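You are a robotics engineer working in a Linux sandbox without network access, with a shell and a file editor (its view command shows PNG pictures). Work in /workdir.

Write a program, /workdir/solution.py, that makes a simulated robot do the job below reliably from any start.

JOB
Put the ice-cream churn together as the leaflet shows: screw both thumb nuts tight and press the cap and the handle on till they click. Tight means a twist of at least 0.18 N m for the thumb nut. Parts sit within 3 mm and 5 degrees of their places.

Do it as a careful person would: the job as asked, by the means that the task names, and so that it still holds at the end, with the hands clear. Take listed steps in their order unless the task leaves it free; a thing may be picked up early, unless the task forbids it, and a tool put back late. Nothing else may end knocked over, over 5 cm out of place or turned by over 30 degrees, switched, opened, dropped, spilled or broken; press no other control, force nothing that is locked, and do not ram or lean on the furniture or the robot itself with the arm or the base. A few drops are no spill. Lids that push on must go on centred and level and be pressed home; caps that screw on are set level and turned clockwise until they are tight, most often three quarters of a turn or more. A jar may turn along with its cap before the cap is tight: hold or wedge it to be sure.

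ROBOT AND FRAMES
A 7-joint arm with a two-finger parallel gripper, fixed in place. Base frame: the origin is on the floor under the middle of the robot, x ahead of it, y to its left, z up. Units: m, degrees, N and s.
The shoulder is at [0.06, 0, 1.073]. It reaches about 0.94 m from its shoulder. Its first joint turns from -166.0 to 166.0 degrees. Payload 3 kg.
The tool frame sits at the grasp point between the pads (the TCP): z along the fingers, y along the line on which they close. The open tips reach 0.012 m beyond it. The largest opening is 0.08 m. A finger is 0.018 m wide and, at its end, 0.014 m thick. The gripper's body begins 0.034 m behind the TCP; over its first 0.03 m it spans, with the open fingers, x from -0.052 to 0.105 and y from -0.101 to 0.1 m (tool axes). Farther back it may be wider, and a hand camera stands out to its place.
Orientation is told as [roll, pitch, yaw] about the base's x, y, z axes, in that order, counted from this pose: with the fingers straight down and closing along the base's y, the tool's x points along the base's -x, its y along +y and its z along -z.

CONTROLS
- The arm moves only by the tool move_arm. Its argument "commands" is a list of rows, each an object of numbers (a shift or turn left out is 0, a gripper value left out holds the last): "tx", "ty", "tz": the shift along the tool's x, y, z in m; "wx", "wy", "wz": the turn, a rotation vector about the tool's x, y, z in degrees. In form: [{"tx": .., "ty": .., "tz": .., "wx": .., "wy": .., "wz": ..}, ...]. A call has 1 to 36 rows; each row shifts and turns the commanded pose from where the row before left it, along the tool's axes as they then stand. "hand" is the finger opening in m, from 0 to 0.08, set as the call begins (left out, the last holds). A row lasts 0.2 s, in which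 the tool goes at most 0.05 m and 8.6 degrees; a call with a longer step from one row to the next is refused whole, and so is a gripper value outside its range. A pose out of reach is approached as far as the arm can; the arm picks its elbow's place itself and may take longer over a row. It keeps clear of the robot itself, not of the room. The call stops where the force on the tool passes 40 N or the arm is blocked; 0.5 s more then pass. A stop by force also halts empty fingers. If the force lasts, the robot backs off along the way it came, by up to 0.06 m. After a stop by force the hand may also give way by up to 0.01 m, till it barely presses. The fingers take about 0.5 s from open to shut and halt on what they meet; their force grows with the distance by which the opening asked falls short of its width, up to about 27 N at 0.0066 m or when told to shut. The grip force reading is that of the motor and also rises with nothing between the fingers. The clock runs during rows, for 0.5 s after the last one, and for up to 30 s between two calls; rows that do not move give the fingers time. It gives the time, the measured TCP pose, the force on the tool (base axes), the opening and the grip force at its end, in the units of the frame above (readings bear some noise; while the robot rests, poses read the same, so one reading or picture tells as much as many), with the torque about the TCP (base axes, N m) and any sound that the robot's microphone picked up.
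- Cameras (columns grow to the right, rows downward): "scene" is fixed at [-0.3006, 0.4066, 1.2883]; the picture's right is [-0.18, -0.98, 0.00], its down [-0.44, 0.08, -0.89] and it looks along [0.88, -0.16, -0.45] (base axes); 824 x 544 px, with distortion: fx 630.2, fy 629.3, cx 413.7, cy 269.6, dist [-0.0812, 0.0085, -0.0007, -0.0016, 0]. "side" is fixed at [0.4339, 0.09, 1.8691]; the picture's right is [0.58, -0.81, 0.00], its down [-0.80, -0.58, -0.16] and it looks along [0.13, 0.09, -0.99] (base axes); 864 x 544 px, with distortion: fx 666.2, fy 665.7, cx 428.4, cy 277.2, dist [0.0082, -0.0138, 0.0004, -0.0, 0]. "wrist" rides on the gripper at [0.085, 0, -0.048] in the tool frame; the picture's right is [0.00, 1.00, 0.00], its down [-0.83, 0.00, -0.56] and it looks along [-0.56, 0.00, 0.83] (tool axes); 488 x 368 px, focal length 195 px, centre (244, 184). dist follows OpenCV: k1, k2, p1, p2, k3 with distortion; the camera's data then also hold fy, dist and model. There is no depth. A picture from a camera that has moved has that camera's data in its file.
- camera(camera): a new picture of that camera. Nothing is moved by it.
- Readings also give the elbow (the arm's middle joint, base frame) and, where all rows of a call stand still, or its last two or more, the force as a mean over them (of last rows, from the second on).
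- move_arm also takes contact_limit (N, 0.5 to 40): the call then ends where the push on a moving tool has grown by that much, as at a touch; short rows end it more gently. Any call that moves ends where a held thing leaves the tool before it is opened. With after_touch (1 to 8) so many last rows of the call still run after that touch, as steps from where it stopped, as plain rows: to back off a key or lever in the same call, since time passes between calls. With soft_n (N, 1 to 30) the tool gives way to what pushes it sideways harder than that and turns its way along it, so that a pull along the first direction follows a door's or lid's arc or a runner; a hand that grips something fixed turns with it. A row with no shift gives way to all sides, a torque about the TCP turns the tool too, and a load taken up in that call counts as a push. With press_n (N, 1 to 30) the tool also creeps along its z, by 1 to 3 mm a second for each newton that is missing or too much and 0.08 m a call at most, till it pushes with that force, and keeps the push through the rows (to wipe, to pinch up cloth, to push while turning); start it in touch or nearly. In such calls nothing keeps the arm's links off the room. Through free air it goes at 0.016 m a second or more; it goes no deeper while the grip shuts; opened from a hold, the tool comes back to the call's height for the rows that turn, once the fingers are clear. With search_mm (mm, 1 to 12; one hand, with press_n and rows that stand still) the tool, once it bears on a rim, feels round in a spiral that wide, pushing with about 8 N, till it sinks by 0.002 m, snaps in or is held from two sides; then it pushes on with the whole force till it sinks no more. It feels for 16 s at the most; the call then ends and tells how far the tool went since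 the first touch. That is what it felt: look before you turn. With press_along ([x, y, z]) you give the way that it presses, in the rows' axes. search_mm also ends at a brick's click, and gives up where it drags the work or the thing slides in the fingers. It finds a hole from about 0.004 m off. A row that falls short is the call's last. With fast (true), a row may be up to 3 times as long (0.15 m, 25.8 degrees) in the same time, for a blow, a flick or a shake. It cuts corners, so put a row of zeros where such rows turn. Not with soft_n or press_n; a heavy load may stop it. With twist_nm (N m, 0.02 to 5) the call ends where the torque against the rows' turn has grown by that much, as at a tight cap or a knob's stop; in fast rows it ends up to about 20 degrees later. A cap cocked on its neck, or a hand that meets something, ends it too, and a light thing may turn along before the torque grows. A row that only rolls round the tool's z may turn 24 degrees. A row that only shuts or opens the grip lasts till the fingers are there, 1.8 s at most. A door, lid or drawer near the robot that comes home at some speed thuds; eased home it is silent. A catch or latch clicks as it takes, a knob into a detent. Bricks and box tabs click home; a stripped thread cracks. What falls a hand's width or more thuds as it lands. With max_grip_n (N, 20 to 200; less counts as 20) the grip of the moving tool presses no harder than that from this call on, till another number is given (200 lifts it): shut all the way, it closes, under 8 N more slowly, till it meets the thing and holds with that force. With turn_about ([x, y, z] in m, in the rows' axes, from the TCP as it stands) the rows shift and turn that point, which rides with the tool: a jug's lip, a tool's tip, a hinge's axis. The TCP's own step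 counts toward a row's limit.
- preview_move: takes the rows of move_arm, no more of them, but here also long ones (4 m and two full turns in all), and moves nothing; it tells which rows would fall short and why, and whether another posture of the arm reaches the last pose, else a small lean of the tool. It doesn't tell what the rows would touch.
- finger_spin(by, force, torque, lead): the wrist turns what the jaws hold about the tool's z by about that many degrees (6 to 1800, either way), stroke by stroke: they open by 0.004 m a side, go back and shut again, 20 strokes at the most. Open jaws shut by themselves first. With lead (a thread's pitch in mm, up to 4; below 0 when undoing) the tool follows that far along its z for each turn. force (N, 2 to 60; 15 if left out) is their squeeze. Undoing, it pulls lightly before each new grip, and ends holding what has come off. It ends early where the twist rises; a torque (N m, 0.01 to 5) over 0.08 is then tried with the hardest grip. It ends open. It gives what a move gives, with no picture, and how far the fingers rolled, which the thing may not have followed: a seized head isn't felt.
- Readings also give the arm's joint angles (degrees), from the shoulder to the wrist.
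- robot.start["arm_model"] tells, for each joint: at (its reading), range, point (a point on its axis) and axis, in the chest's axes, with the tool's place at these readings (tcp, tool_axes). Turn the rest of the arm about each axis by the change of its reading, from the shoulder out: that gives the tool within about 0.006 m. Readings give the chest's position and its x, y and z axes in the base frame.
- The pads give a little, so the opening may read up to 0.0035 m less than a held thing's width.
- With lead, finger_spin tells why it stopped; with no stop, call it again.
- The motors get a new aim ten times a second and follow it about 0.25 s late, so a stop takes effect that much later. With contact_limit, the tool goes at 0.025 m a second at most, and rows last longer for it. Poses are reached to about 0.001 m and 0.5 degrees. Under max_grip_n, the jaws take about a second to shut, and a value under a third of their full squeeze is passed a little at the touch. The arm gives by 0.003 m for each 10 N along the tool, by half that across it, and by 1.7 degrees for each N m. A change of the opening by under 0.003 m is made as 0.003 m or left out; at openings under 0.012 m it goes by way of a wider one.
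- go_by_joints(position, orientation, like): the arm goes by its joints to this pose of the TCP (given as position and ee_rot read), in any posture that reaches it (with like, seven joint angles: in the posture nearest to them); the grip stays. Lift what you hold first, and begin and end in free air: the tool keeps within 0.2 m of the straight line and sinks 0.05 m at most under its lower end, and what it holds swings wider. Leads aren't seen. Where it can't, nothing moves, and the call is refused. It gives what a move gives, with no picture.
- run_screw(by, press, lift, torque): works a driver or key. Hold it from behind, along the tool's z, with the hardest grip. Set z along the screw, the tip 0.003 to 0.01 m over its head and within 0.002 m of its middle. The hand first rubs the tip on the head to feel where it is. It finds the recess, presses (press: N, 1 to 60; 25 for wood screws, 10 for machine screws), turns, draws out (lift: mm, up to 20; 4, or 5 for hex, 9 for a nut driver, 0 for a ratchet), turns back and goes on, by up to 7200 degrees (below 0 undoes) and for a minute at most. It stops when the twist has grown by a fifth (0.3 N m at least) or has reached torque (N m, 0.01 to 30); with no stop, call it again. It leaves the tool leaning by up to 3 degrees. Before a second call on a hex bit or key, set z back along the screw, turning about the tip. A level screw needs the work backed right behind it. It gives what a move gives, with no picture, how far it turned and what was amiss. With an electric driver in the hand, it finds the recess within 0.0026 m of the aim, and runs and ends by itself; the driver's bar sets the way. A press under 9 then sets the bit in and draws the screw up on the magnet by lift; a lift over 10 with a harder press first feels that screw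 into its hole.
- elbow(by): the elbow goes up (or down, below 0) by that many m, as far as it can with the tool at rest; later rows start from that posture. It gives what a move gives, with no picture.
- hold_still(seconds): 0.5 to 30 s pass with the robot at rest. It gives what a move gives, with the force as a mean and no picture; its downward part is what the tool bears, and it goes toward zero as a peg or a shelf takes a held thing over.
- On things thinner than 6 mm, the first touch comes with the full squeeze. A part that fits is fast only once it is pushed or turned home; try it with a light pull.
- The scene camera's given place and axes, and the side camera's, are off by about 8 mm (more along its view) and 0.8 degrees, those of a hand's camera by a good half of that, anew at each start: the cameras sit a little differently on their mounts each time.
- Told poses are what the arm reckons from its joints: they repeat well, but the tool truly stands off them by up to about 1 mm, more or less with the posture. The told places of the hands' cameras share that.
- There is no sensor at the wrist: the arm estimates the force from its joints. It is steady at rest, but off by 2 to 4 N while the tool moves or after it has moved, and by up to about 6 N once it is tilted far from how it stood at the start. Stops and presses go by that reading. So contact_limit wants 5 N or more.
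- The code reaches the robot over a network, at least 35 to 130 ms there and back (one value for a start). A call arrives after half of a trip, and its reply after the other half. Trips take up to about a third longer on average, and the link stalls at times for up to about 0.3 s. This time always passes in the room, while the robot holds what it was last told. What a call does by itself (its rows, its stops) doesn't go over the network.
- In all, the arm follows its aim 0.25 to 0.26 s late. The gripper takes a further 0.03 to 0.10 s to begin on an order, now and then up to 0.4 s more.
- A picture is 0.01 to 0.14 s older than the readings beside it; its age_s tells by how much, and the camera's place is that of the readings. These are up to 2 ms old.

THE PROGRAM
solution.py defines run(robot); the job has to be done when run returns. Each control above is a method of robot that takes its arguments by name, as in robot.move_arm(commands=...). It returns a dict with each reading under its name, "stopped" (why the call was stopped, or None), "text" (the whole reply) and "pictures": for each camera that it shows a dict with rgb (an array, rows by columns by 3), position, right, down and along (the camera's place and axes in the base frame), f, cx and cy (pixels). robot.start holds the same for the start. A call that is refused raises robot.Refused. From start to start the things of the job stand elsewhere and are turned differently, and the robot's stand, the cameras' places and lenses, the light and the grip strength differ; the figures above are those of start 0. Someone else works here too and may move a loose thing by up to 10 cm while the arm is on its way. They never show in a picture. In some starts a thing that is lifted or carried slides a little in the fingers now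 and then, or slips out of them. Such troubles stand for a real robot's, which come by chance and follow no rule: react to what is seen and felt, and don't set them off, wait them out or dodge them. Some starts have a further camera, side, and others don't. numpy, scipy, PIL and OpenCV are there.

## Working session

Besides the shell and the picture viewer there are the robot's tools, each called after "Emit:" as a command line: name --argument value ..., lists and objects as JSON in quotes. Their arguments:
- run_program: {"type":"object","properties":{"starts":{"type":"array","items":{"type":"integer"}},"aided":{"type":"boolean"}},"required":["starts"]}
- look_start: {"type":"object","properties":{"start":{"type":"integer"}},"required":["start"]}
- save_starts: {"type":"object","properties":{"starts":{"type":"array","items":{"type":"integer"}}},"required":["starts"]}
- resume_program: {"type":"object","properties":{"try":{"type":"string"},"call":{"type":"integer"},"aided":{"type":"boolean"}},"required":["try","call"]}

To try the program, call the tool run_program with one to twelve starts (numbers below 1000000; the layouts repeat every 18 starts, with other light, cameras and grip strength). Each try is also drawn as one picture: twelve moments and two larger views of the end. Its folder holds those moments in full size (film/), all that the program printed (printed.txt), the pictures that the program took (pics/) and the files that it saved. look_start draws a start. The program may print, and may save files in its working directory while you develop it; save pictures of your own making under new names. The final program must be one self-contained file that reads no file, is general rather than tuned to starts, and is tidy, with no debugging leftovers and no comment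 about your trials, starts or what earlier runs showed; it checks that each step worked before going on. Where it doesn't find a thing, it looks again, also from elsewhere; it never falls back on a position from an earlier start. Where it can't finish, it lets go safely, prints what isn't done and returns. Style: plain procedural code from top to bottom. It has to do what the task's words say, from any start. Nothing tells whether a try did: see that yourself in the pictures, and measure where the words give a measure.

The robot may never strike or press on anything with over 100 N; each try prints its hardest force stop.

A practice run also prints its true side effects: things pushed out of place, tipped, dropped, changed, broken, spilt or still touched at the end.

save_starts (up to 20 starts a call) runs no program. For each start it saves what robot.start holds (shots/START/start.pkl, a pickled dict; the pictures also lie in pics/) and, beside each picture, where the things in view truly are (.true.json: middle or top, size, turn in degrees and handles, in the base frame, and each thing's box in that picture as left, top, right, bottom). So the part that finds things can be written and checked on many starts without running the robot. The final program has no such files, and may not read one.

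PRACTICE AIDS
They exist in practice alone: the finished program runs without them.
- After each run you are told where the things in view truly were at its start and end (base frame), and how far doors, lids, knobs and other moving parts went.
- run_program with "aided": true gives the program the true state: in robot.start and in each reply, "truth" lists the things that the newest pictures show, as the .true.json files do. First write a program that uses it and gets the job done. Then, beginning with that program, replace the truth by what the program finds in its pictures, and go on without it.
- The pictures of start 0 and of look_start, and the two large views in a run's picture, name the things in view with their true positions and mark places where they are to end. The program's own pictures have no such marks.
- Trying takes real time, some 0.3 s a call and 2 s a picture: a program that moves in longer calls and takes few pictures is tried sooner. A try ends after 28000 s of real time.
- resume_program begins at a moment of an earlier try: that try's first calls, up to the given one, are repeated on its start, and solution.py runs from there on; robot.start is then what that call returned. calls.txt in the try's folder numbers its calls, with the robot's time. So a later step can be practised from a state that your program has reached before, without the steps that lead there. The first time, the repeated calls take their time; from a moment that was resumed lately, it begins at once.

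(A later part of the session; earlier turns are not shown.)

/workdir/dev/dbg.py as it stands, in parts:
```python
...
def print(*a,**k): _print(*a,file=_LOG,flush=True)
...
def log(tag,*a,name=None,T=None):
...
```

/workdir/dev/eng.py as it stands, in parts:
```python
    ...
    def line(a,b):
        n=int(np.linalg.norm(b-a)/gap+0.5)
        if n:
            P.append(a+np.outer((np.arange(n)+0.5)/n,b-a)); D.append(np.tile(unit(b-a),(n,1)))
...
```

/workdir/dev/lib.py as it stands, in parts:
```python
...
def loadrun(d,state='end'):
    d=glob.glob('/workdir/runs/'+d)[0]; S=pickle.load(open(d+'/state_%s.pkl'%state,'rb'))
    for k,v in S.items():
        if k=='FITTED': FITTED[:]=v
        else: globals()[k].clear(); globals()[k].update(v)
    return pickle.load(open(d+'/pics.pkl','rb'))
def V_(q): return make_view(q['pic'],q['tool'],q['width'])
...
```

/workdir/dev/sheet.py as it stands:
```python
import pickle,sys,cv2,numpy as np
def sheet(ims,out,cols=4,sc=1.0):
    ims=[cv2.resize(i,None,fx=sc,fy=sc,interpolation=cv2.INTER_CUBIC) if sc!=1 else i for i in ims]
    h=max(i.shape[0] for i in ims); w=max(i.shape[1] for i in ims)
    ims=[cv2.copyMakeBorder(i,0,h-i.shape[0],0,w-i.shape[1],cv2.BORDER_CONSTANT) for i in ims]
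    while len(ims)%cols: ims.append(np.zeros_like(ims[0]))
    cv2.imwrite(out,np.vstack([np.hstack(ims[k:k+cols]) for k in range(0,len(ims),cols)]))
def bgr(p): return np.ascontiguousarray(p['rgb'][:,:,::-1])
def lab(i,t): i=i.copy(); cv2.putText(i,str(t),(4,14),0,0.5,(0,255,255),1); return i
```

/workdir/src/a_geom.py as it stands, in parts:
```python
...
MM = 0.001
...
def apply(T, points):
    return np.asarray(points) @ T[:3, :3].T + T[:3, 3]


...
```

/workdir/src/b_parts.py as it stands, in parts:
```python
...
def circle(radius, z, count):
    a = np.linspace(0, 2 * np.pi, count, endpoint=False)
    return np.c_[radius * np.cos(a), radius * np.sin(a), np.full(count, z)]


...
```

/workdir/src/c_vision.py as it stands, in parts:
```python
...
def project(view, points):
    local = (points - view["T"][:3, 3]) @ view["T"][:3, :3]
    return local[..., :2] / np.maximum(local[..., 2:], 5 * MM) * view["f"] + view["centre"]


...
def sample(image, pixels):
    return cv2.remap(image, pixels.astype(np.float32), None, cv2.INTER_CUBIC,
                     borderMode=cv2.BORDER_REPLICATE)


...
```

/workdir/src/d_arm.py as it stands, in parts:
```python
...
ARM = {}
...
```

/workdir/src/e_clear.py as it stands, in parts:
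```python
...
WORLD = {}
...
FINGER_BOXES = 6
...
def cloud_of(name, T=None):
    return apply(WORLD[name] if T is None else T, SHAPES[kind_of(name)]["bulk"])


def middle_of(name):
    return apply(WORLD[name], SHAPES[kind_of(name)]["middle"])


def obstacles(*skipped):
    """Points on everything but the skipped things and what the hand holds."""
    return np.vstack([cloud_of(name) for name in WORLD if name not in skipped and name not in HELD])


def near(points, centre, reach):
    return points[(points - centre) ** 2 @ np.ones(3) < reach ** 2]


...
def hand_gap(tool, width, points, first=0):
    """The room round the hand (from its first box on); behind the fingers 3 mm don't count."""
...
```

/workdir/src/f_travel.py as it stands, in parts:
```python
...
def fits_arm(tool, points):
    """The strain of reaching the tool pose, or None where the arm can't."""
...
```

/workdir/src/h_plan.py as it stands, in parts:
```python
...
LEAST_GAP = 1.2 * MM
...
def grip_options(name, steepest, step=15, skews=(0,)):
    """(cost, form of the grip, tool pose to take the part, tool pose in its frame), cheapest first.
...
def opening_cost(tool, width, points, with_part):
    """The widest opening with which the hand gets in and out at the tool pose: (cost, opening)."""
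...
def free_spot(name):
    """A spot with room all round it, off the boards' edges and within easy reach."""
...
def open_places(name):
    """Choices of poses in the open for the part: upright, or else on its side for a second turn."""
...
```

```bash
cd /workdir; cat dev/dbg.py dev/lib.py dev/ev.py dev/pv.py; ls runs | tail -8; ls runs/031* ; ls runs/031*/* | head -30
```

```text
# ---- dev helpers
import pickle, os, time, traceback
np.set_printoptions(precision=2,suppress=True,linewidth=170)
NAMES={'churn tub':'tub','churn can':'can','churn dasher':'dasher','can lid':'lid','churn bridge':'bridge','white bush':'bush','red crank':'crank','thumb nut':'nut','shaft cap':'cap','crank handle':'handle','crank board':'wide board','dasher board':'narrow board','leaflet':'leaflet'}
_LOG=open('log.txt','w'); _print=print
def print(*a,**k): _print(*a,file=_LOG,flush=True)
PICS=[]; TRUTH={}; T00=time.process_time(); CALLS=[0]
def snap(robot):
    note(robot.hold_still(seconds=0.5))
    r=robot.camera(camera="wrist"); p=r["pictures"]["wrist"]
    PICS.append(dict(pic=p,tool=NOW['tool'].copy(),width=NOW['width'],truth=r.get('truth'),world={k:v.copy() for k,v in WORLD.items()},held=dict(HELD),mount=MOUNT['error'].copy()))
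    seen={}
    for t in r.get('truth') or []: seen.setdefault(NAMES.get(t['name']),[]).append(t)
    for k,ts in seen.items():
        old=TRUTH.get(k,[])
        if k=='nut' and len(ts)==1 and old:
            far=[o for o in old if norm(np.subtract(o['centre'],ts[0]['centre']))>0.02]; ts=ts+far[-1:]
        elif k and k!='nut' and old and k not in HELD and ts[0]['centre'][2]>old[0]['centre'][2]-0.015 and norm(np.subtract(old[0]['centre'],ts[0]['centre']))>0.004: print('      truth: %s moved'%k,old[0]['centre'],'->',ts[0]['centre'])
        TRUTH[k]=ts
    return make_view(p, NOW["tool"], NOW["width"])
def desc(T): return '%s t%.1f h%.0f y%.1f'%((T[:3,3]*1000).round(1),angle(T[:3,2],UP),heading(T[:3,2]),heading(T[:3,0]))
def versus(name,T):
    k=kind_of(name); m=apply(T,SHAPES[k]['middle'])
    if k not in TRUTH: return ''
    t=min(TRUTH[k],key=lambda t:norm(m-t['centre']))
    return '| err %s true t%s y%s'%(((m-t['centre'])*1000).round(1),t['tilt'],t['yaw'])
def log(tag,*a,name=None,T=None):
    out=[]
    for x in a:
        if isinstance(x,np.ndarray) and x.shape==(4,4): out.append(desc(x))
        elif isinstance(x,np.ndarray): out.append(str((x*1000).round(1)))
        elif isinstance(x,float): out.append('%.2f'%x)
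        else: out.append(str(x))
    if name:
        T=WORLD.get(name) if T is None else T
        if T is not None: out+=[desc(T),versus(name,T)]
    print('[%.0f c%.0f p%d]'%(NOW['reply']['time'],time.process_time()-T00,len(PICS)-1),tag,name or '',*out,flush=True)
def save(tag):
    pickle.dump(dict(WORLD=WORLD,HELD=HELD,ROOM=ROOM,MOUNT=MOUNT,ARM=ARM,FITTED=FITTED,FAST=FAST,NOW={k:v for k,v in NOW.items() if k!='reply'}),open('state_%s.pkl'%tag.replace(' ',''),'wb'))
    print('saved',tag,'t=',NOW['reply']['time'])
def restore(robot,path):
    for k,v in pickle.load(open(path,'rb')).items():
        if k=='FITTED': FITTED[:]=v
        else: globals()[k].update(v)
    note(robot.hold_still(seconds=0.5))
def state():
    r=NOW['reply']; extra=[l for l in r['text'].split('\n') if not l.startswith(('time','position','ee_rot','wrist_force','torque','gripper_','joint angles','elbow','chest','truth','joints allow','stopped in','mean f'))]
    return 'F%s w%.1f %s %s'%(r['wrist_force'],r['gripper_width']*1000,(r['stopped'] or '')[:70],extra or '')
_run=globals().get('run')
def run(robot):
    try: (globals().get('xrun') or _run)(robot)
    except Exception: print(traceback.format_exc()); _print(traceback.format_exc()[-300:])
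    finally:
        pickle.dump(PICS,open('pics.pkl','wb')); save('end')
import os,sys,glob,json,pickle,time; sys.path.insert(0,'/workdir/dev')
from sheet import *
for _f in sorted(glob.glob('/workdir/src/*.py')): exec(compile(open(_f).read(),_f,'exec'),globals())
np.set_printoptions(precision=2,suppress=True,linewidth=170)
NAMES={'churn tub':'tub','churn can':'can','churn dasher':'dasher','can lid':'lid','churn bridge':'bridge','white bush':'bush','red crank':'crank','thumb nut':'nut','shaft cap':'cap','crank handle':'handle','crank board':'wide board','dasher board':'narrow board','leaflet':'leaflet'}
SURVEYS={int(f.split('start')[1].split('/')[0]):f for f in sorted(glob.glob('/workdir/runs/00[67]_start*/pics.pkl'))}
def load(i):
    D=pickle.load(open(SURVEYS[i],'rb')); MOUNT['error']=np.eye(4); learn_arm(D['start'])
    V=[dict(make_view(q['pic'],pose(q['R'],q['pos']),q['width']),tag=q['tag']) for q in D['pics']]
    tr={}
    for q in D['pics']:
        for t in q['truth']: tr[(NAMES.get(t['name']),tuple(t['centre']))]=t
    return V,[(k[0],t) for k,t in tr.items()]
def draw(items,view,size=300,pad=1.3,others=(),whole=False):
    uv=np.vstack([project(view,apply(T,seen_edges(k,T,view,others)[0])) for k,T in items]+[np.zeros((0,2))])
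    if whole:
        im=cv2.resize(bgr(view),None,fx=whole,fy=whole,interpolation=cv2.INTER_CUBIC); uv=(uv+.5)*whole-.5
    else:
        b=project(view,apply(items[0][1],SHAPES[items[0][0]]['cloud']))
        c=(b.min(0)+b.max(0))/2; r=min(250,(b.max(0)-b.min(0)).max()/2*pad)
        k=size/(2*r); A=np.array([[k,0,size/2-k*c[0]],[0,k,size/2-k*c[1]]])
        im=cv2.warpAffine(bgr(view),A,(size,size),flags=cv2.INTER_CUBIC); uv=uv@A[:,:2].T+A[:,2]
    for u in uv: cv2.circle(im,(int(round(u[0])),int(round(u[1]))),1 if not whole else 0,(255,0,255),-1)
    return im
MOUNTS=pickle.load(open('/workdir/dev/mounts.pkl','rb'))
def loadc(i):
    V,tr=load(i); MOUNT['error']=MOUNTS[i]; [mounted(v) for v in V]; WORLD.clear(); HELD.clear(); return V,tr
def from_truth(k,t):
    R=about(UP,t['yaw'])
    if 'board' in k: return pose(R,t['centre'][:2]+[0.74])
    return pose(R,np.array(t['centre'])-R@SHAPES[k]['middle'])
def desc(T): return '%s tilt %.1f hd %.1f yaw %.1f'%(T[:3,3]*1000,angle(T[:3,2],UP),heading(T[:3,2]),heading(T[:3,0]))

def log(*a,**k): pass
def loadrun(d,state='end'):
    d=glob.glob('/workdir/runs/'+d)[0]; S=pickle.load(open(d+'/state_%s.pkl'%state,'rb'))
    for k,v in S.items():
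        if k=='FITTED': FITTED[:]=v
        else: globals()[k].clear(); globals()[k].update(v)
    return pickle.load(open(d+'/pics.pkl','rb'))
def V_(q): return make_view(q['pic'],q['tool'],q['width'])
def truth_of(P,name,T):
    k=kind_of(name); m=apply(T,SHAPES[k]['middle']); ts=[t for q in P for t in q['truth'] if NAMES.get(t['name'])==k]
    return min(ts,key=lambda t:norm(m-t['centre']))
# ev.py RUN [pattern-to-skip]: compact list of unusual events per start
import sys,glob,re
for d in sorted(glob.glob('/workdir/runs/%s*'%sys.argv[1])):
    L=open(d+'/log.txt').read().split('\n'); cur=''; out=[]; done=[]
    for i,l in enumerate(L):
        t=re.match(r'\[(\d+) c\d+ p(\d+)\]',l); tag='%s/p%s'%t.groups() if t else ''
        m=re.search(r'\] plan  (\w+( \d)?)',l)
        if m: cur=m.group(1)
        if 'SLIPPED' in l:
            m=re.search(r'hand (\S+) slid (\S+) swung (\S+).*?(err \[.*?\] true t\d+|$)',L[i-1]); out.append('%s %s slip s%s %smm %s° %s'%(tag,cur,*m.groups()[:3],re.sub(r' +',' ',m.group(4))))
        elif 'carry:' in l: out.append('%s %s %s'%(tag,cur,re.sub(r'F\[.*?\]','',l.split('carry:')[1].strip())[:70]))
        elif 'trying again' in l and not any('carry:' in x for x in L[max(0,i-40):i] if not 'trying' in x and L[i-1]==x): out.append(l[:80].replace('; trying again',''))
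        elif 'truth:' in l and 'moved' in l and not 'None' in l:
            a,b=[eval(x) for x in re.findall(r'\[.*?\]',l)]
            if b[2]>a[2]-.015: out.append(l.strip()[7:])
        elif 'FORCED DROP' in l: out.append('\n   %s DROP %s'%(tag,re.sub(r' +',' ',l.split('DROP')[1].split(' t')[0])))
        elif re.search(r'\] (find again|searched)',l): out.append(re.sub(r' +',' ',re.sub(r' h-?\d+ y\S+','',l.split('] ',1)[1]))[:100])
        elif 'restanding' in l: out.append(tag+' restand')
        elif re.search(r'lowered  [1-9]',l) and not re.search(r'lowered  ',L[i+1]+L[i+2]): out.append('%s %s nudges %s'%(tag,cur,l.split('lowered')[1][:24]))
        elif 'Stopped' in l or 'Error' in l or 'put together' in l: out.append(l[:110])
    o=[]
    for x in out:
        if len(sys.argv)>2 and re.search(sys.argv[2],x): continue
        key=re.sub(r'^\d+/p\d+ ','',x)
        if any(key==re.sub(r'^\d+/p\d+ ','',y) for y in o[-2:]) and 'slip' not in x: continue
        o.append(x)
    print(d.split('start')[1],':',' | '.join(o))
# pv.py run idx... : show the program's own pictures with the believed poses drawn in
from lib import *
import glob
run=glob.glob('/workdir/runs/%s*'%sys.argv[1])[0]
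P=pickle.load(open(run+'/pics.pkl','rb')); print(len(P))
plain='-p' in sys.argv; idx=[int(a) for a in sys.argv[2:] if a!='-p'] or range(len(P))
ims=[]
for i in idx:
    q=P[i]; MOUNT['error']=q['mount']; v=make_view(q['pic'],q['tool'],q['width'])
    W=dict(q['world']); W.update({k:q['tool']@g for k,g in q['held'].items()})
    items=[(kind_of(k),T) for k,T in W.items()]
    ims.append(lab(draw([] if plain else items,v,others=items,whole=2 if len(idx)<=4 else 1),i))
sheet(ims,'/workdir/v/t.png',2 if len(idx)<=4 else 4)
030_start62
030_start69
031_start55
031_start58
031_start59
031_start65
031_start66
031_start71
runs/031_start55:
calls.txt
film
film.png
log.txt
pics
pics.pkl
printed.txt
solution.py
state_can.pkl
state_dasher.pkl
state_end.pkl
state_lid.pkl
state_survey.pkl

runs/031_start58:
calls.txt
film
film.png
log.txt
pics
pics.pkl
printed.txt
solution.py
state_bridge.pkl
state_bush.pkl
state_can.pkl
state_cap.pkl
state_crank.pkl
state_dasher.pkl
state_end.pkl
state_handle.pkl
state_lid.pkl
state_nut1.pkl
state_nut2.pkl
state_survey.pkl

runs/031_start59:
calls.txt
film
film.png
log.txt
pics
pics.pkl
printed.txt
solution.py
state_can.pkl
state_end.pkl
state_survey.pkl

runs/031_start65:
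calls.txt
film
film.png
log.txt
pics
pics.pkl
printed.txt
solution.py
state_bridge.pkl
state_can.pkl
state_dasher.pkl
state_end.pkl
state_lid.pkl
state_nut1.pkl
state_nut2.pkl
state_survey.pkl

runs/031_start66:
calls.txt
film
film.png
log.txt
pics
pics.pkl
printed.txt
solution.py
state_can.pkl
state_end.pkl
state_survey.pkl

runs/031_start71:
calls.txt
film
film.png
log.txt
pics
pics.pkl
printed.txt
solution.py
state_bridge.pkl
state_bush.pkl
state_can.pkl
state_dasher.pkl
state_end.pkl
state_lid.pkl
state_nut1.pkl
state_nut2.pkl
state_survey.pkl
runs/031_start55/calls.txt
runs/031_start55/film.png
runs/031_start55/log.txt
runs/031_start55/pics.pkl
runs/031_start55/printed.txt
runs/031_start55/solution.py
runs/031_start55/state_can.pkl
runs/031_start55/state_dasher.pkl
runs/031_start55/state_end.pkl
runs/031_start55/state_lid.pkl
runs/031_start55/state_survey.pkl
runs/031_start58/calls.txt
runs/031_start58/film.png
runs/031_start58/log.txt
runs/031_start58/pics.pkl
runs/031_start58/printed.txt
runs/031_start58/solution.py
runs/031_start58/state_bridge.pkl
runs/031_start58/state_bush.pkl
runs/031_start58/state_can.pkl
runs/031_start58/state_cap.pkl
runs/031_start58/state_crank.pkl
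runs/031_start58/state_dasher.pkl
runs/031_start58/state_end.pkl
runs/031_start58/state_handle.pkl
runs/031_start58/state_lid.pkl
runs/031_start58/state_nut1.pkl
runs/031_start58/state_nut2.pkl
runs/031_start58/state_survey.pkl
runs/031_start59/calls.txt
```

```bash
cd /workdir; for s in 55 59; do echo == $s; sed -n '/FORCED DROP  *\(bridge\|dasher\)/,$p' runs/031_start$s/log.txt | cut -c1-170 | tail -n 42; done
```

```text
== 55
[936 c337 p120] find again bridge 0.11 [791.5 296.  747.4] t19.1 h-90 y-3.8 | err [-0.5 -1.  -6. ] true t90 y-12.0
[974 c349 p126] find again bridge 0.16 [792.6 301.1 736. ] t0.5 h133 y-12.3 | err [  0.5   6.1 -17. ] true t90 y-12.0
bridge: the bridge was not found; trying again
[974 c349 p126] TROUBLE  F[0.9, -0.5, 1.3] w79.8  
[1022 c361 p134] find again bridge 0.15 [806.4 280.8 763.4] t4.4 h-100 y-12.0 | err [ 14.3 -14.6  10.4] true t90 y-12.0
[1059 c373 p140] find again bridge 0.16 [791.3 295.5 749.4] t11.0 h-79 y-4.3 | err [-0.5 -0.6 -3.7] true t90 y-12.0
bridge: the bridge was not found; trying again
[1059 c373 p140] TROUBLE  F[2.0, -1.0, 0.9] w79.8  
[1108 c385 p148] find again bridge 0.13 [832.9 275.  763.8] t3.7 h-101 y-12.0 | err [ 40.9 -20.4  10.8] true t90 y-12.0
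[1147 c396 p154] find again bridge 0.18 [792.  300.9 736.6] t0.2 h-121 y-12.1 | err [ -0.    5.9 -16.4] true t90 y-12.0
bridge: the bridge was not found; trying again
[1147 c396 p154] TROUBLE  F[2.1, -1.1, 0.4] w79.8  
[1195 c409 p162] find again bridge 0.14 [789.  285.5 752.1] t3.6 h42 y-9.8 | err [-2.7 -9.2 -0.9] true t90 y-12.0
[1232 c420 p168] find again bridge 0.17 [791.3 295.5 748.9] t9.5 h-76 y-4.3 | err [-0.4 -0.5 -4.1] true t90 y-12.0
bridge: the bridge was not found; trying again
[1232 c420 p168] TROUBLE  F[1.3, -0.2, 1.5] w79.8  
[1282 c430 p176] find again bridge 0.17 [765.6 289.3 763.9] t4.3 h-97 y-11.9 | err [-26.5  -6.1  10.9] true t90 y-12.0
[1317 c441 p182] find again bridge 0.17 [772.9 301.5 742.1] t5.2 h-117 y-13.1 | err [-19.4   6.  -10.9] true t90 y-12.0
bridge: the bridge was not found; trying again
[1317 c441 p182] TROUBLE  F[2.2, -0.7, 1.0] w79.8  
[1365 c451 p190] find again bridge 0.15 [789.1 284.7 752.9] t3.2 h55 y-10.8 | err [ -2.7 -10.   -0.1] true t90 y-12.0
[1401 c462 p196] find again bridge 0.16 [792.7 301.2 735.9] t0.4 h120 y-12.3 | err [  0.6   6.2 -17.1] true t90 y-12.0
bridge: the bridge was not found; trying again
[1401 c462 p196] TROUBLE  F[1.3, -1.3, 0.7] w79.8  
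[1448 c473 p204] find again bridge 0.15 [789.  287.8 749.8] t5.1 h27 y-8.3 | err [-2.6 -6.9 -3.2] true t90 y-12.0
[1485 c484 p210] find again bridge 0.16 [791.2 295.1 749.9] t14.1 h-81 y-3.8 | err [-0.6 -1.4 -3.3] true t90 y-12.0
bridge: the bridge was not found; trying again
[1485 c484 p210] TROUBLE  F[0.3, -1.0, 1.0] w79.8  
[1534 c494 p218] find again bridge 0.14 [831.3 275.6 763.1] t5.0 h-100 y-12.0 | err [ 39.2 -19.9  10.1] true t90 y-12.0
[1571 c504 p224] find again bridge 0.16 [792.5 301.1 736.1] t0.7 h102 y-12.3 | err [  0.5   6.2 -16.9] true t90 y-12.0
bridge: the bridge was not found; trying again
[1571 c504 p224] TROUBLE  F[1.2, -0.9, 0.5] w79.8  
[1619 c514 p232] find again bridge 0.14 [831.9 275.1 764.1] t4.4 h-104 y-12.1 | err [ 39.8 -20.4  11.1] true t90 y-12.0
[1656 c524 p238] find again bridge 0.17 [791.1 294.2 749.6] t3.9 h-37 y-4.2 | err [-0.6 -1.  -3.4] true t90 y-12.0
bridge: the bridge was not found; trying again
[1656 c524 p238] TROUBLE  F[1.5, -1.7, 1.6] w79.8  
[1702 c535 p246] find again bridge 0.19 [789.2 284.5 763.5] t4.8 h-102 y-12.0 | err [ -2.9 -11.   10.5] true t90 y-12.0
[1739 c545 p252] find again bridge 0.14 [771.1 303.7 747.1] t8.1 h-126 y-18.7 | err [-21.4   8.   -6. ] true t90 y-12.0
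bridge: the bridge was not found; trying again
[1739 c545 p252] TROUBLE  F[1.6, -1.4, 0.3] w79.8  
Stopped: the bridge could not be fitted. Not done: bridge, nut 1, nut 2, bush, crank, cap, handle.
saved end t= 1754.4
== 59
[745 c368 p95] measured can 0.69 [542.  335.4 753.6] t0.0 h-151 y81.8 | err [-0.   0.4 -0.4] true t0 y-48.0
[745 c368 p95]   off seat  dasher [   3.9  160.1 -104.1] 89.73 85.74
[745 c368 p95] restanding 
dasher: it can't be taken where it lies; trying again
[745 c369 p95] TROUBLE  F[1.3, 1.5, 1.5] w80.0  
[768 c376 p98] measured dasher 0.52 [486.2 566.4 745.4] t89.6 h-50 y40.1 | err [ 0.8 -0.3  0. ] true t90 y-140.0
[792 c377 p101] tub tub 0.52 [541.4 334.4 739.5] t0.0 h0 y-45.7 | err [ 0.4  0.4 -0.9] true t0 y-46.0
[792 c377 p101] measured can 0.69 [541.9 335.3 753.5] t0.0 h-121 y58.1 | err [-0.1  0.3 -0.5] true t0 y-48.0
[792 c377 p101]   off seat  dasher [   3.9  160.4 -104. ] 89.57 85.76
[792 c377 p101] restanding 
dasher: it can't be taken where it lies; trying again
[792 c379 p101] TROUBLE  F[0.8, 1.1, -0.7] w80.0  
[816 c385 p104] measured dasher 0.54 [486.2 566.2 745.2] t89.7 h-50 y40.1 | err [ 0.8 -0.5 -0.3] true t90 y-140.0
[840 c386 p107] tub tub 0.50 [541.3 334.4 739.5] t0.0 h0 y-45.8 | err [ 0.3  0.4 -0.9] true t0 y-46.0
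[840 c387 p107] measured can 0.67 [542.  335.4 753.8] t0.1 h-107 y85.9 | err [ 0.   0.4 -0.2] true t0 y-48.0
[840 c387 p107]   off seat  dasher [   3.8  160.2 -104.3] 89.71 85.90
[840 c387 p107] restanding 
dasher: it can't be taken where it lies; trying again
[840 c388 p107] TROUBLE  F[0.7, 1.6, 0.0] w80.0  
[863 c394 p110] measured dasher 0.53 [486.1 566.4 745.1] t89.5 h-50 y-139.9 | err [ 0.7 -0.4 -0. ] true t90 y-140.0
[887 c395 p113] tub tub 0.52 [541.3 334.6 739.5] t0.0 h0 y-45.5 | err [ 0.3  0.6 -0.9] true t0 y-46.0
[887 c396 p113] measured can 0.70 [542.1 335.5 753.8] t0.1 h-158 y92.0 | err [-0.   0.5 -0.2] true t0 y-48.0
[887 c396 p113]   off seat  dasher [   3.8  160.2 -104.1] 89.50 -94.44
[887 c396 p113] restanding 
dasher: it can't be taken where it lies; trying again
[887 c397 p113] TROUBLE  F[1.4, 2.2, 0.1] w80.0  
[910 c404 p116] measured dasher 0.53 [486.1 566.3 745.4] t89.8 h-50 y-139.9 | err [ 0.7 -0.4 -0.2] true t90 y-140.0
[934 c405 p119] tub tub 0.53 [541.3 334.7 739.5] t0.0 h0 y-45.6 | err [ 0.3  0.7 -0.9] true t0 y-46.0
[934 c405 p119] measured can 0.71 [542.  335.6 753.6] t0.1 h-140 y109.8 | err [-0.1  0.5 -0.4] true t0 y-48.0
[934 c405 p119]   off seat  dasher [   3.8  160.1 -104.3] 89.78 -94.31
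[934 c405 p119] restanding 
dasher: it can't be taken where it lies; trying again
[934 c407 p119] TROUBLE  F[0.8, 2.3, -0.7] w80.0  
[958 c413 p122] measured dasher 0.52 [486.2 566.5 745.3] t89.7 h-50 y40.1 | err [ 0.8 -0.3 -0.3] true t90 y-140.0
[982 c414 p125] tub tub 0.53 [541.3 334.4 739.5] t0.0 h0 y-45.4 | err [ 0.3  0.4 -0.9] true t0 y-46.0
[982 c415 p125] measured can 0.71 [541.9 335.2 753.6] t0.1 h-161 y99.2 | err [-0.1  0.3 -0.4] true t0 y-48.0
[982 c415 p125]   off seat  dasher [   3.9  160.5 -104.3] 89.72 85.53
[982 c415 p125] restanding 
dasher: it can't be taken where it lies; trying again
[982 c416 p125] TROUBLE  F[2.0, 1.6, -0.1] w80.0  
Stopped: the dasher could not be fitted. Not done: dasher, lid, bridge, nut 1, nut 2, bush, crank, cap, handle.
saved end t= 988.8
```

View /workdir/runs/031_start55/film.png

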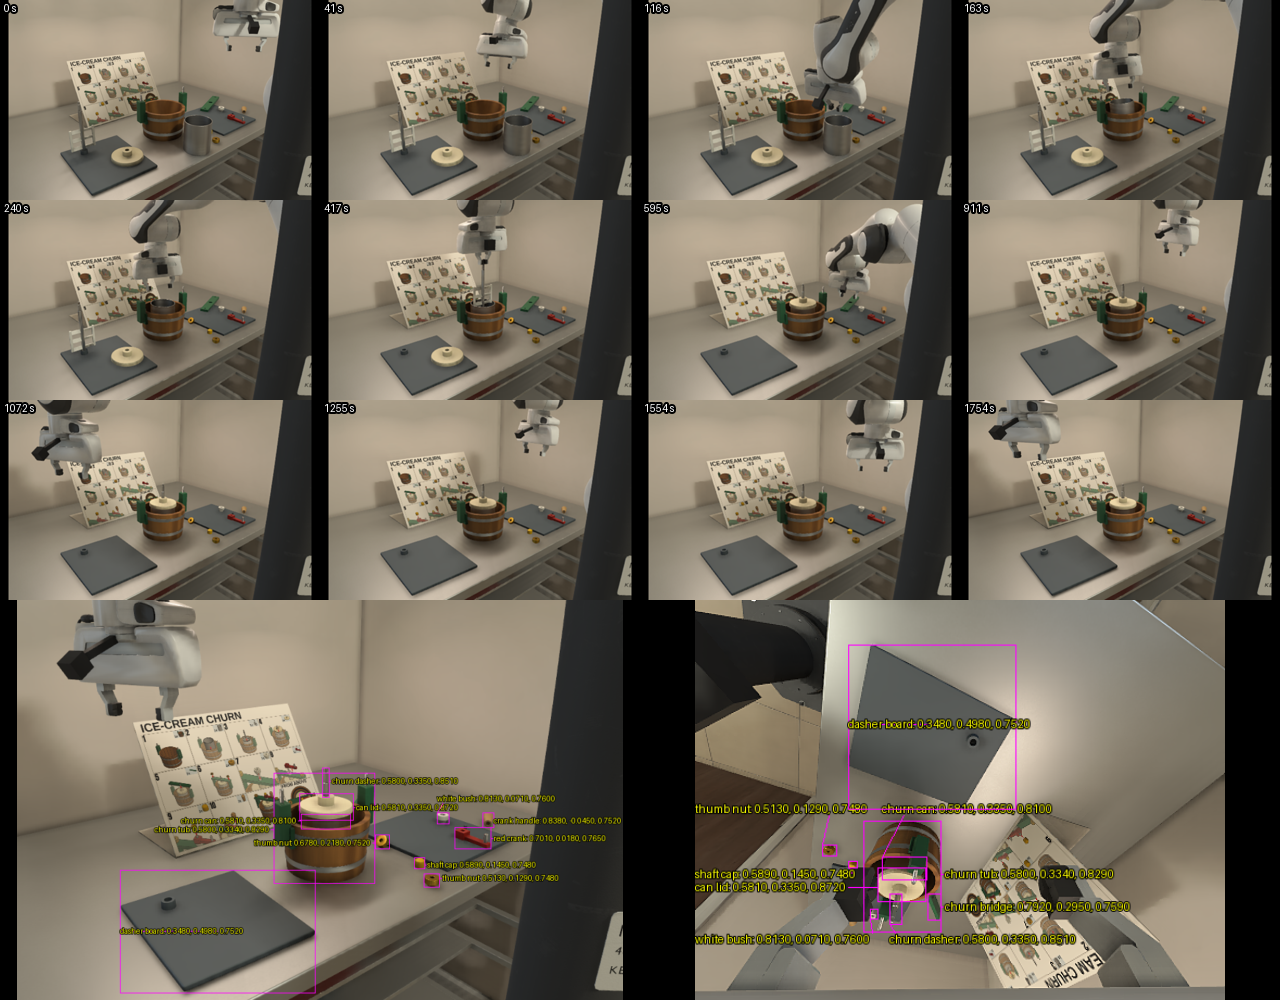

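```bash
cd /workdir; python3 - <<'E'
import glob,re
n=0
for d in sorted(glob.glob('runs/0*')):
    try: L=open(d+'/log.txt').read().split('\n')
    except: continue
    n+=sum('] plan ' in l for l in L)
    for i,l in enumerate(L):
        if 'carry:' in l and ('slipped out' in l or 'left the tool' in l):
            if any('FORCED' in x for x in L[max(0,i-3):i]): continue
            j=max(k for k in range(i) if '] plan ' in L[k])
            steps=[re.sub(r'^\[(\d+).*?\] +(\w+).*',r'\1:\2',x) for x in L[j+1:i+1] if x.startswith('[')]
            name=L[j].split('plan')[1].split()[0]
            after=[x for x in L[i:i+14] if name in x and 'err' in x][:1]
            print(d[5:],name,' '.join(steps),'||',re.sub(r' +',' ',after[0])[-100:] if after else '')
print(n)
E
```

```text
025_start36 nut 514:before 521:shut 525:in 531:carry || p66] find again nut 1 0.52 [638.4 26.2 749.8] t0.5 h-129 y59.1 | err [ 0.4 -0.9 -0.2] true t0 y102.0
025_start40 can 116:before 122:shut 126:in 129:carry || 8 p28] find again can 0.43 [216.5 418.7 749.5] t0.1 h130 y60.4 | err [ 0.5 -0.2 -0.5] true t0 y111.0
025_start40 can 218:before 225:shut 229:in 236:in 236:hover 241:lowered 242:carry || 75 p41] measured can 0.61 [478.6 340.8 753.9] t0.3 h-152 y-12.5 | err [ 0.4 -0.3 -0.1] true t0 y70.0
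025_start45 lid 1329:before 1336:shut 1340:carry ||  p144] find again lid 0.56 [203.1 616.8 746.7] t7.3 h142 y-73.2 | err [ 1.6 -0.1 0. ] true t7 y130.0
031_start58 bridge 621:before 628:shut 630:carry ||  find again bridge 0.49 [635.8 291.8 747.7] t4.0 h55 y-120.6 | err [ 0.1 0.1 -0.3] true t176 y-121.0
031_start59 dasher 346:before 352:shut 356:in 359:carry || ind again dasher 0.60 [486.7 566.2 744.2] t89.7 h-50 y-139.9 | err [ 1.3 -0.5 -1.3] true t90 y-140.0
031_start66 dasher 339:before 345:shut 349:in 351:carry || 3] find again dasher 0.39 [459.1 492. 746.7] t91.3 h-7 y-97.4 | err [-0.2 -0.9 -1.4] true t90 y-98.0
031_start71 dasher 208:before 214:shut 217:carry || 36] find again dasher 0.50 [315.4 570.1 749.4] t0.2 h-159 y-43.9 | err [-0.8 0. -1.1] true t0 y-44.0
031_start71 bridge 522:before 528:shut 533:in 541:carry || ] measured bridge 0.14 [533.2 353.4 898.2] t4.9 h23 y-42.9 | err [-202.4 161.6 148.2] true t0 y-71.0
280
```

```bash
cd /workdir; for s in 66 71 65; do echo == $s; grep -n 'FORCED' runs/031_start$s/log.txt | cut -c1-120; done; sed -n '/FORCED DROP  *dasher/,$p' runs/031_start66/log.txt | cut -c1-150 | head -14;  sed -n '/FORCED DROP  *crank/,$p' runs/031_start71/log.txt | cut -c1-150 | head -24; sed -n '/FORCED DROP  *bush/,$p' runs/031_start65/log.txt | cut -c1-150 | head -8
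```

```text
== 66
23:[144 c157 p20] FORCED DROP  can ('lift', 0.8036853463655346) [212.2 273.9 787.9] t10.4 h-96 y-96.8
== 71
156:[1346 c303 p125] FORCED DROP  crank ('travel', 0.24352608683601248) [604.7  73.2 836. ] t12.8 h-118 y37.9
== 65
37:[228 c161 p30] FORCED DROP  dasher ('hover', 0.27597041900421654) [486.2 313.1 878.4] t0.1 h136 y-43.5
141:[1406 c329 p139] FORCED DROP  bush ('travel', 0.7638647338844828) [553.1 268.3 985. ] t0.2 h-113 y-50.0
[1346 c303 p125] FORCED DROP  crank ('travel', 0.24352608683601248) [604.7  73.2 836. ] t12.8 h-118 y37.9
[1356 c303 p126]   carry:  it slipped out of the fingers F[-0.5, 2.5, 0.4] w0.0  
crank: it slipped out of the fingers; trying again
[1356 c303 p126] TROUBLE  F[-0.5, 2.5, 0.4] w0.0  
[1372 c303 p129] tub tub 0.56 [533.2 351.  740. ] t0.0 h0 y-44.3 | err [-0.8 -0.  -0.4] true t0 y-44.0
[1372 c304 p129] measured crank 0.19 [535.1 353.8 914.8] t10.2 h-135 y-44.0 | err [-72.6 259.5 168.5] true t90 y-31.0
[1372 c311 p129] searched crank 0.07 [446.1 327.8 740.7] t91.6 h-112 y-21.2 | err [-160.3  231.9  -29.8] true t90 y-31.0
[1415 c330 p137] find again crank 0.42 [593.8  74.8 763.9] t90.1 h59 y-31.1 | err [-0.4  0.4  0.5] true t90 y-31.0
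[1450 c332 p140] measured crank 0.43 [594.3  75.  763.3] t89.8 h59 y-30.8 | err [0.1 0.7 0.1] true t90 y-31.0
[1472 c334 p143] tub tub 0.48 [533.4 350.8 740. ] t0.0 h0 y-44.3 | err [-0.6 -0.2 -0.4] true t0 y-44.0
[1472 c334 p143] measured bush 0.68 [533.6 350.9 894.2] t0.3 h75 y137.8 | err [-0.4 -0.1  0.7] true t0 y-23.0
[1472 c334 p143]   off seat  crank [  60.7 -275.9 -152. ] 89.79 13.65
[1472 c334 p143] restanding 
crank: it can't be taken where it lies; trying again
[1472 c335 p143] TROUBLE  F[0.5, 1.6, 0.6] w79.8  
[1495 c336 p146] measured crank 0.43 [594.3  74.9 763.6] t90.8 h59 y-30.8 | err [0.  0.6 0.2] true t90 y-31.0
[1513 c337 p149] tub tub 0.52 [533.3 350.9 740. ] t0.0 h0 y-44.3 | err [-0.7 -0.1 -0.4] true t0 y-44.0
[1513 c338 p149] measured bush 0.67 [533.6 351.  894.4] t0.5 h-40 y136.5 | err [-0.4 -0.1  0.9] true t0 y-23.0
[1513 c338 p149]   off seat  crank [  60.6 -275.9 -151.7] 90.79 13.69
[1513 c338 p149] restanding 
crank: it can't be taken where it lies; trying again
[1513 c338 p149] TROUBLE  F[0.5, 1.7, 1.6] w79.8  
[1532 c340 p152] measured crank 0.45 [594.5  75.3 762.9] t89.3 h59 y-31.0 | err [ 0.3  0.9 -0. ] true t90 y-31.0
[1550 c341 p155] tub tub 0.48 [533.3 350.7 740. ] t0.0 h0 y-44.4 | err [-0.7 -0.3 -0.4] true t0 y-44.0
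[1406 c329 p139] FORCED DROP  bush ('travel', 0.7638647338844828) [553.1 268.3 985. ] t0.2 h-113 y-50.0
[1412 c329 p140]   carry:  it slipped out of the fingers F[1.0, -0.5, -0.5] w0.0  
bush: it slipped out of the fingers; trying again
[1412 c329 p140] TROUBLE  F[1.0, -0.5, -0.5] w0.0  
[1427 c330 p143] tub tub 0.57 [484.3 313.2 740.6] t0.0 h0 y-43.1 | err [0.3 0.2 0.2] true t0 y-43.0
[1427 c331 p143] measured bush 0.23 [484.6 313.3 902.5] t3.7 h-169 y-63.2 | err [-54.  -39.8  58. ] true t125 y-84.0
[1427 c336 p143] searched bush 0.29 [517.  242.2 762.8] t93.5 h-86 y84.2 | err [ -20.3 -121.3  -92.9] true t125 y-84.0
[1452 c339 p146] measured bush 0.11 [509.9 240.6 777.6] t152.7 h54 y92.7 | err [ -25.2 -108.5  -86.8] true t125 y-84.0
```

```bash
cd /workdir/dev; cat > t_lie.py <<'E'
from lib import *
from collections import Counter
def top(path,extra=()):
    im=np.full((800,1000,3),255,np.uint8); c=WORLD['tub'][:2,3]; R=WORLD['tub'][:2,:2]
    def px(p): q=(p[:,:2]-c)@R*900; return np.int32(np.c_[500+q[:,0],420-q[:,1]])
    for n in WORLD:
        for p,u in zip(cloud_of(n)[::2],px(cloud_of(n)[::2])): cv2.circle(im,tuple(map(int,u)),0,(int(min(255,(p[2]-.74)*1200)),90,0),-1)
    cv2.circle(im,tuple(map(int,px(ARM['point'][:1])[0])),8,(0,0,255),-1)
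    for pts in extra:
        for u in px(pts): cv2.circle(im,tuple(map(int,u)),2,(0,0,255),-1)
    cv2.imwrite(path,im); return im
if __name__=='__main__':
  ims=[]
  for r,name in (('031_start59','dasher'),('031_start66','dasher')):
    loadrun(r); ims.append(top('/tmp/a.png'))
    far=obstacles(name); pts=near(far,WORLD[name][:3,3],.33); wp=np.vstack([pts,cloud_of(name)]); C=Counter()
    for cost,form,take,grip in grip_options(name,180):
        w=form[0][3]*MM
        why='palm' if hand_gap(take,w,pts,FINGER_BOXES)<LEAST_GAP else 'open' if not opening_cost(take,w,pts,wp) else 'arm' if fits_arm(take,far) is None else 'ok'
        C[form[0][2],form[1],why]+=1
    print(sorted(C.items())); print([len(g) for g in open_places(name)],free_spot(name))
  cv2.imwrite('/workdir/v/t.png',np.hstack([im[100:650,150:850] for im in ims]))
E
python3 t_lie.py
```

```text
[((110, 90, 'palm'), 460), ((110, 270, 'palm'), 460), ((169.5, 90, 'palm'), 460), ((169.5, 270, 'palm'), 460)]
[8, 6, 6] [0.35 0.53 0.75]
[((110, 90, 'palm'), 460), ((110, 270, 'palm'), 460), ((169.5, 90, 'palm'), 460), ((169.5, 270, 'palm'), 460)]
[8, 4, 4] [0.31 0.46 0.75]
```

View /workdir/v/t.png

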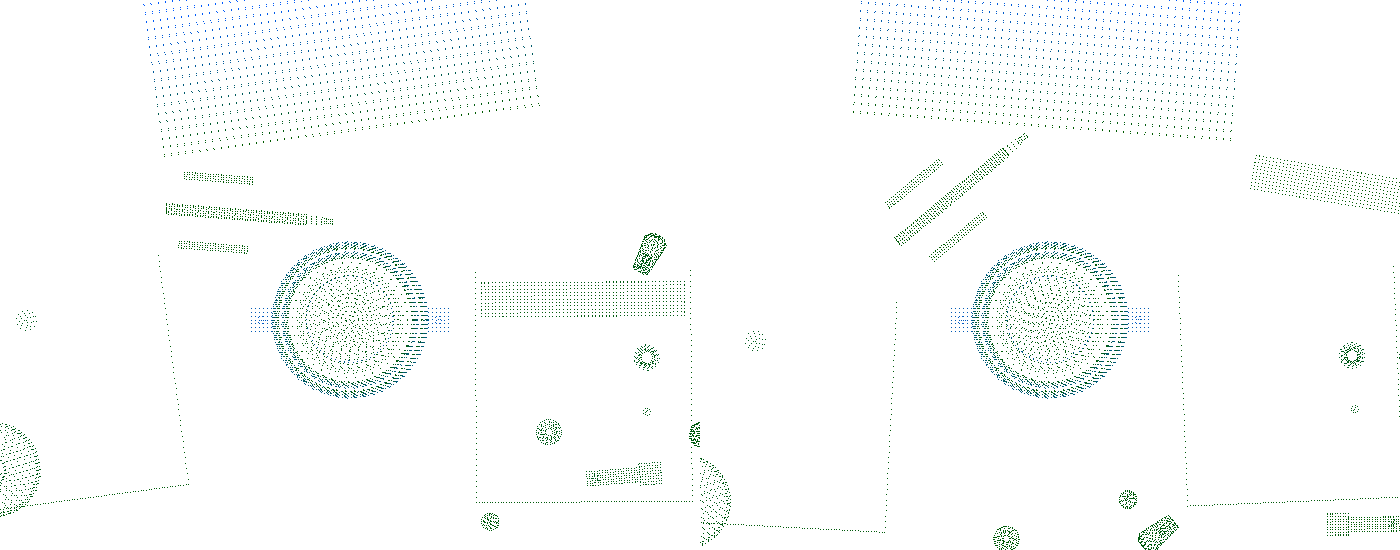

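```bash
cd /workdir/dev; cat > t_lie2.py <<'E'
from lib import *
P=loadrun('031_start66'); T=WORLD['dasher']; ims=[]
idx=[i for i,q in enumerate(P) if i>55 and norm(q['tool'][:3,3]-middle_of('dasher'))<.2][:3]
for i in idx:
    v=V_(P[i]); k=4
    xs,zs=np.meshgrid(np.arange(-60,60,1/k),np.arange(195,-10,-1/k))
    pts=apply(T,np.dstack([xs,0*xs,zs])*MM); im=sample(v['rgb'],project(v,pts))[...,::-1].copy()
    for z in range(0,190,10): cv2.line(im,(0,(195-z)*k),(14,(195-z)*k),(0,0,255)); cv2.putText(im,str(z),(16,(195-z)*k+4),0,.4,(0,0,255))
    for x in range(-50,51,10): cv2.line(im,((60+x)*k,800),((60+x)*k,820),(0,0,255))
    ims.append(im)
cv2.imwrite('/workdir/v/t.png',np.hstack(ims))
E
python3 t_lie2.py
```

```text
(no output)
```

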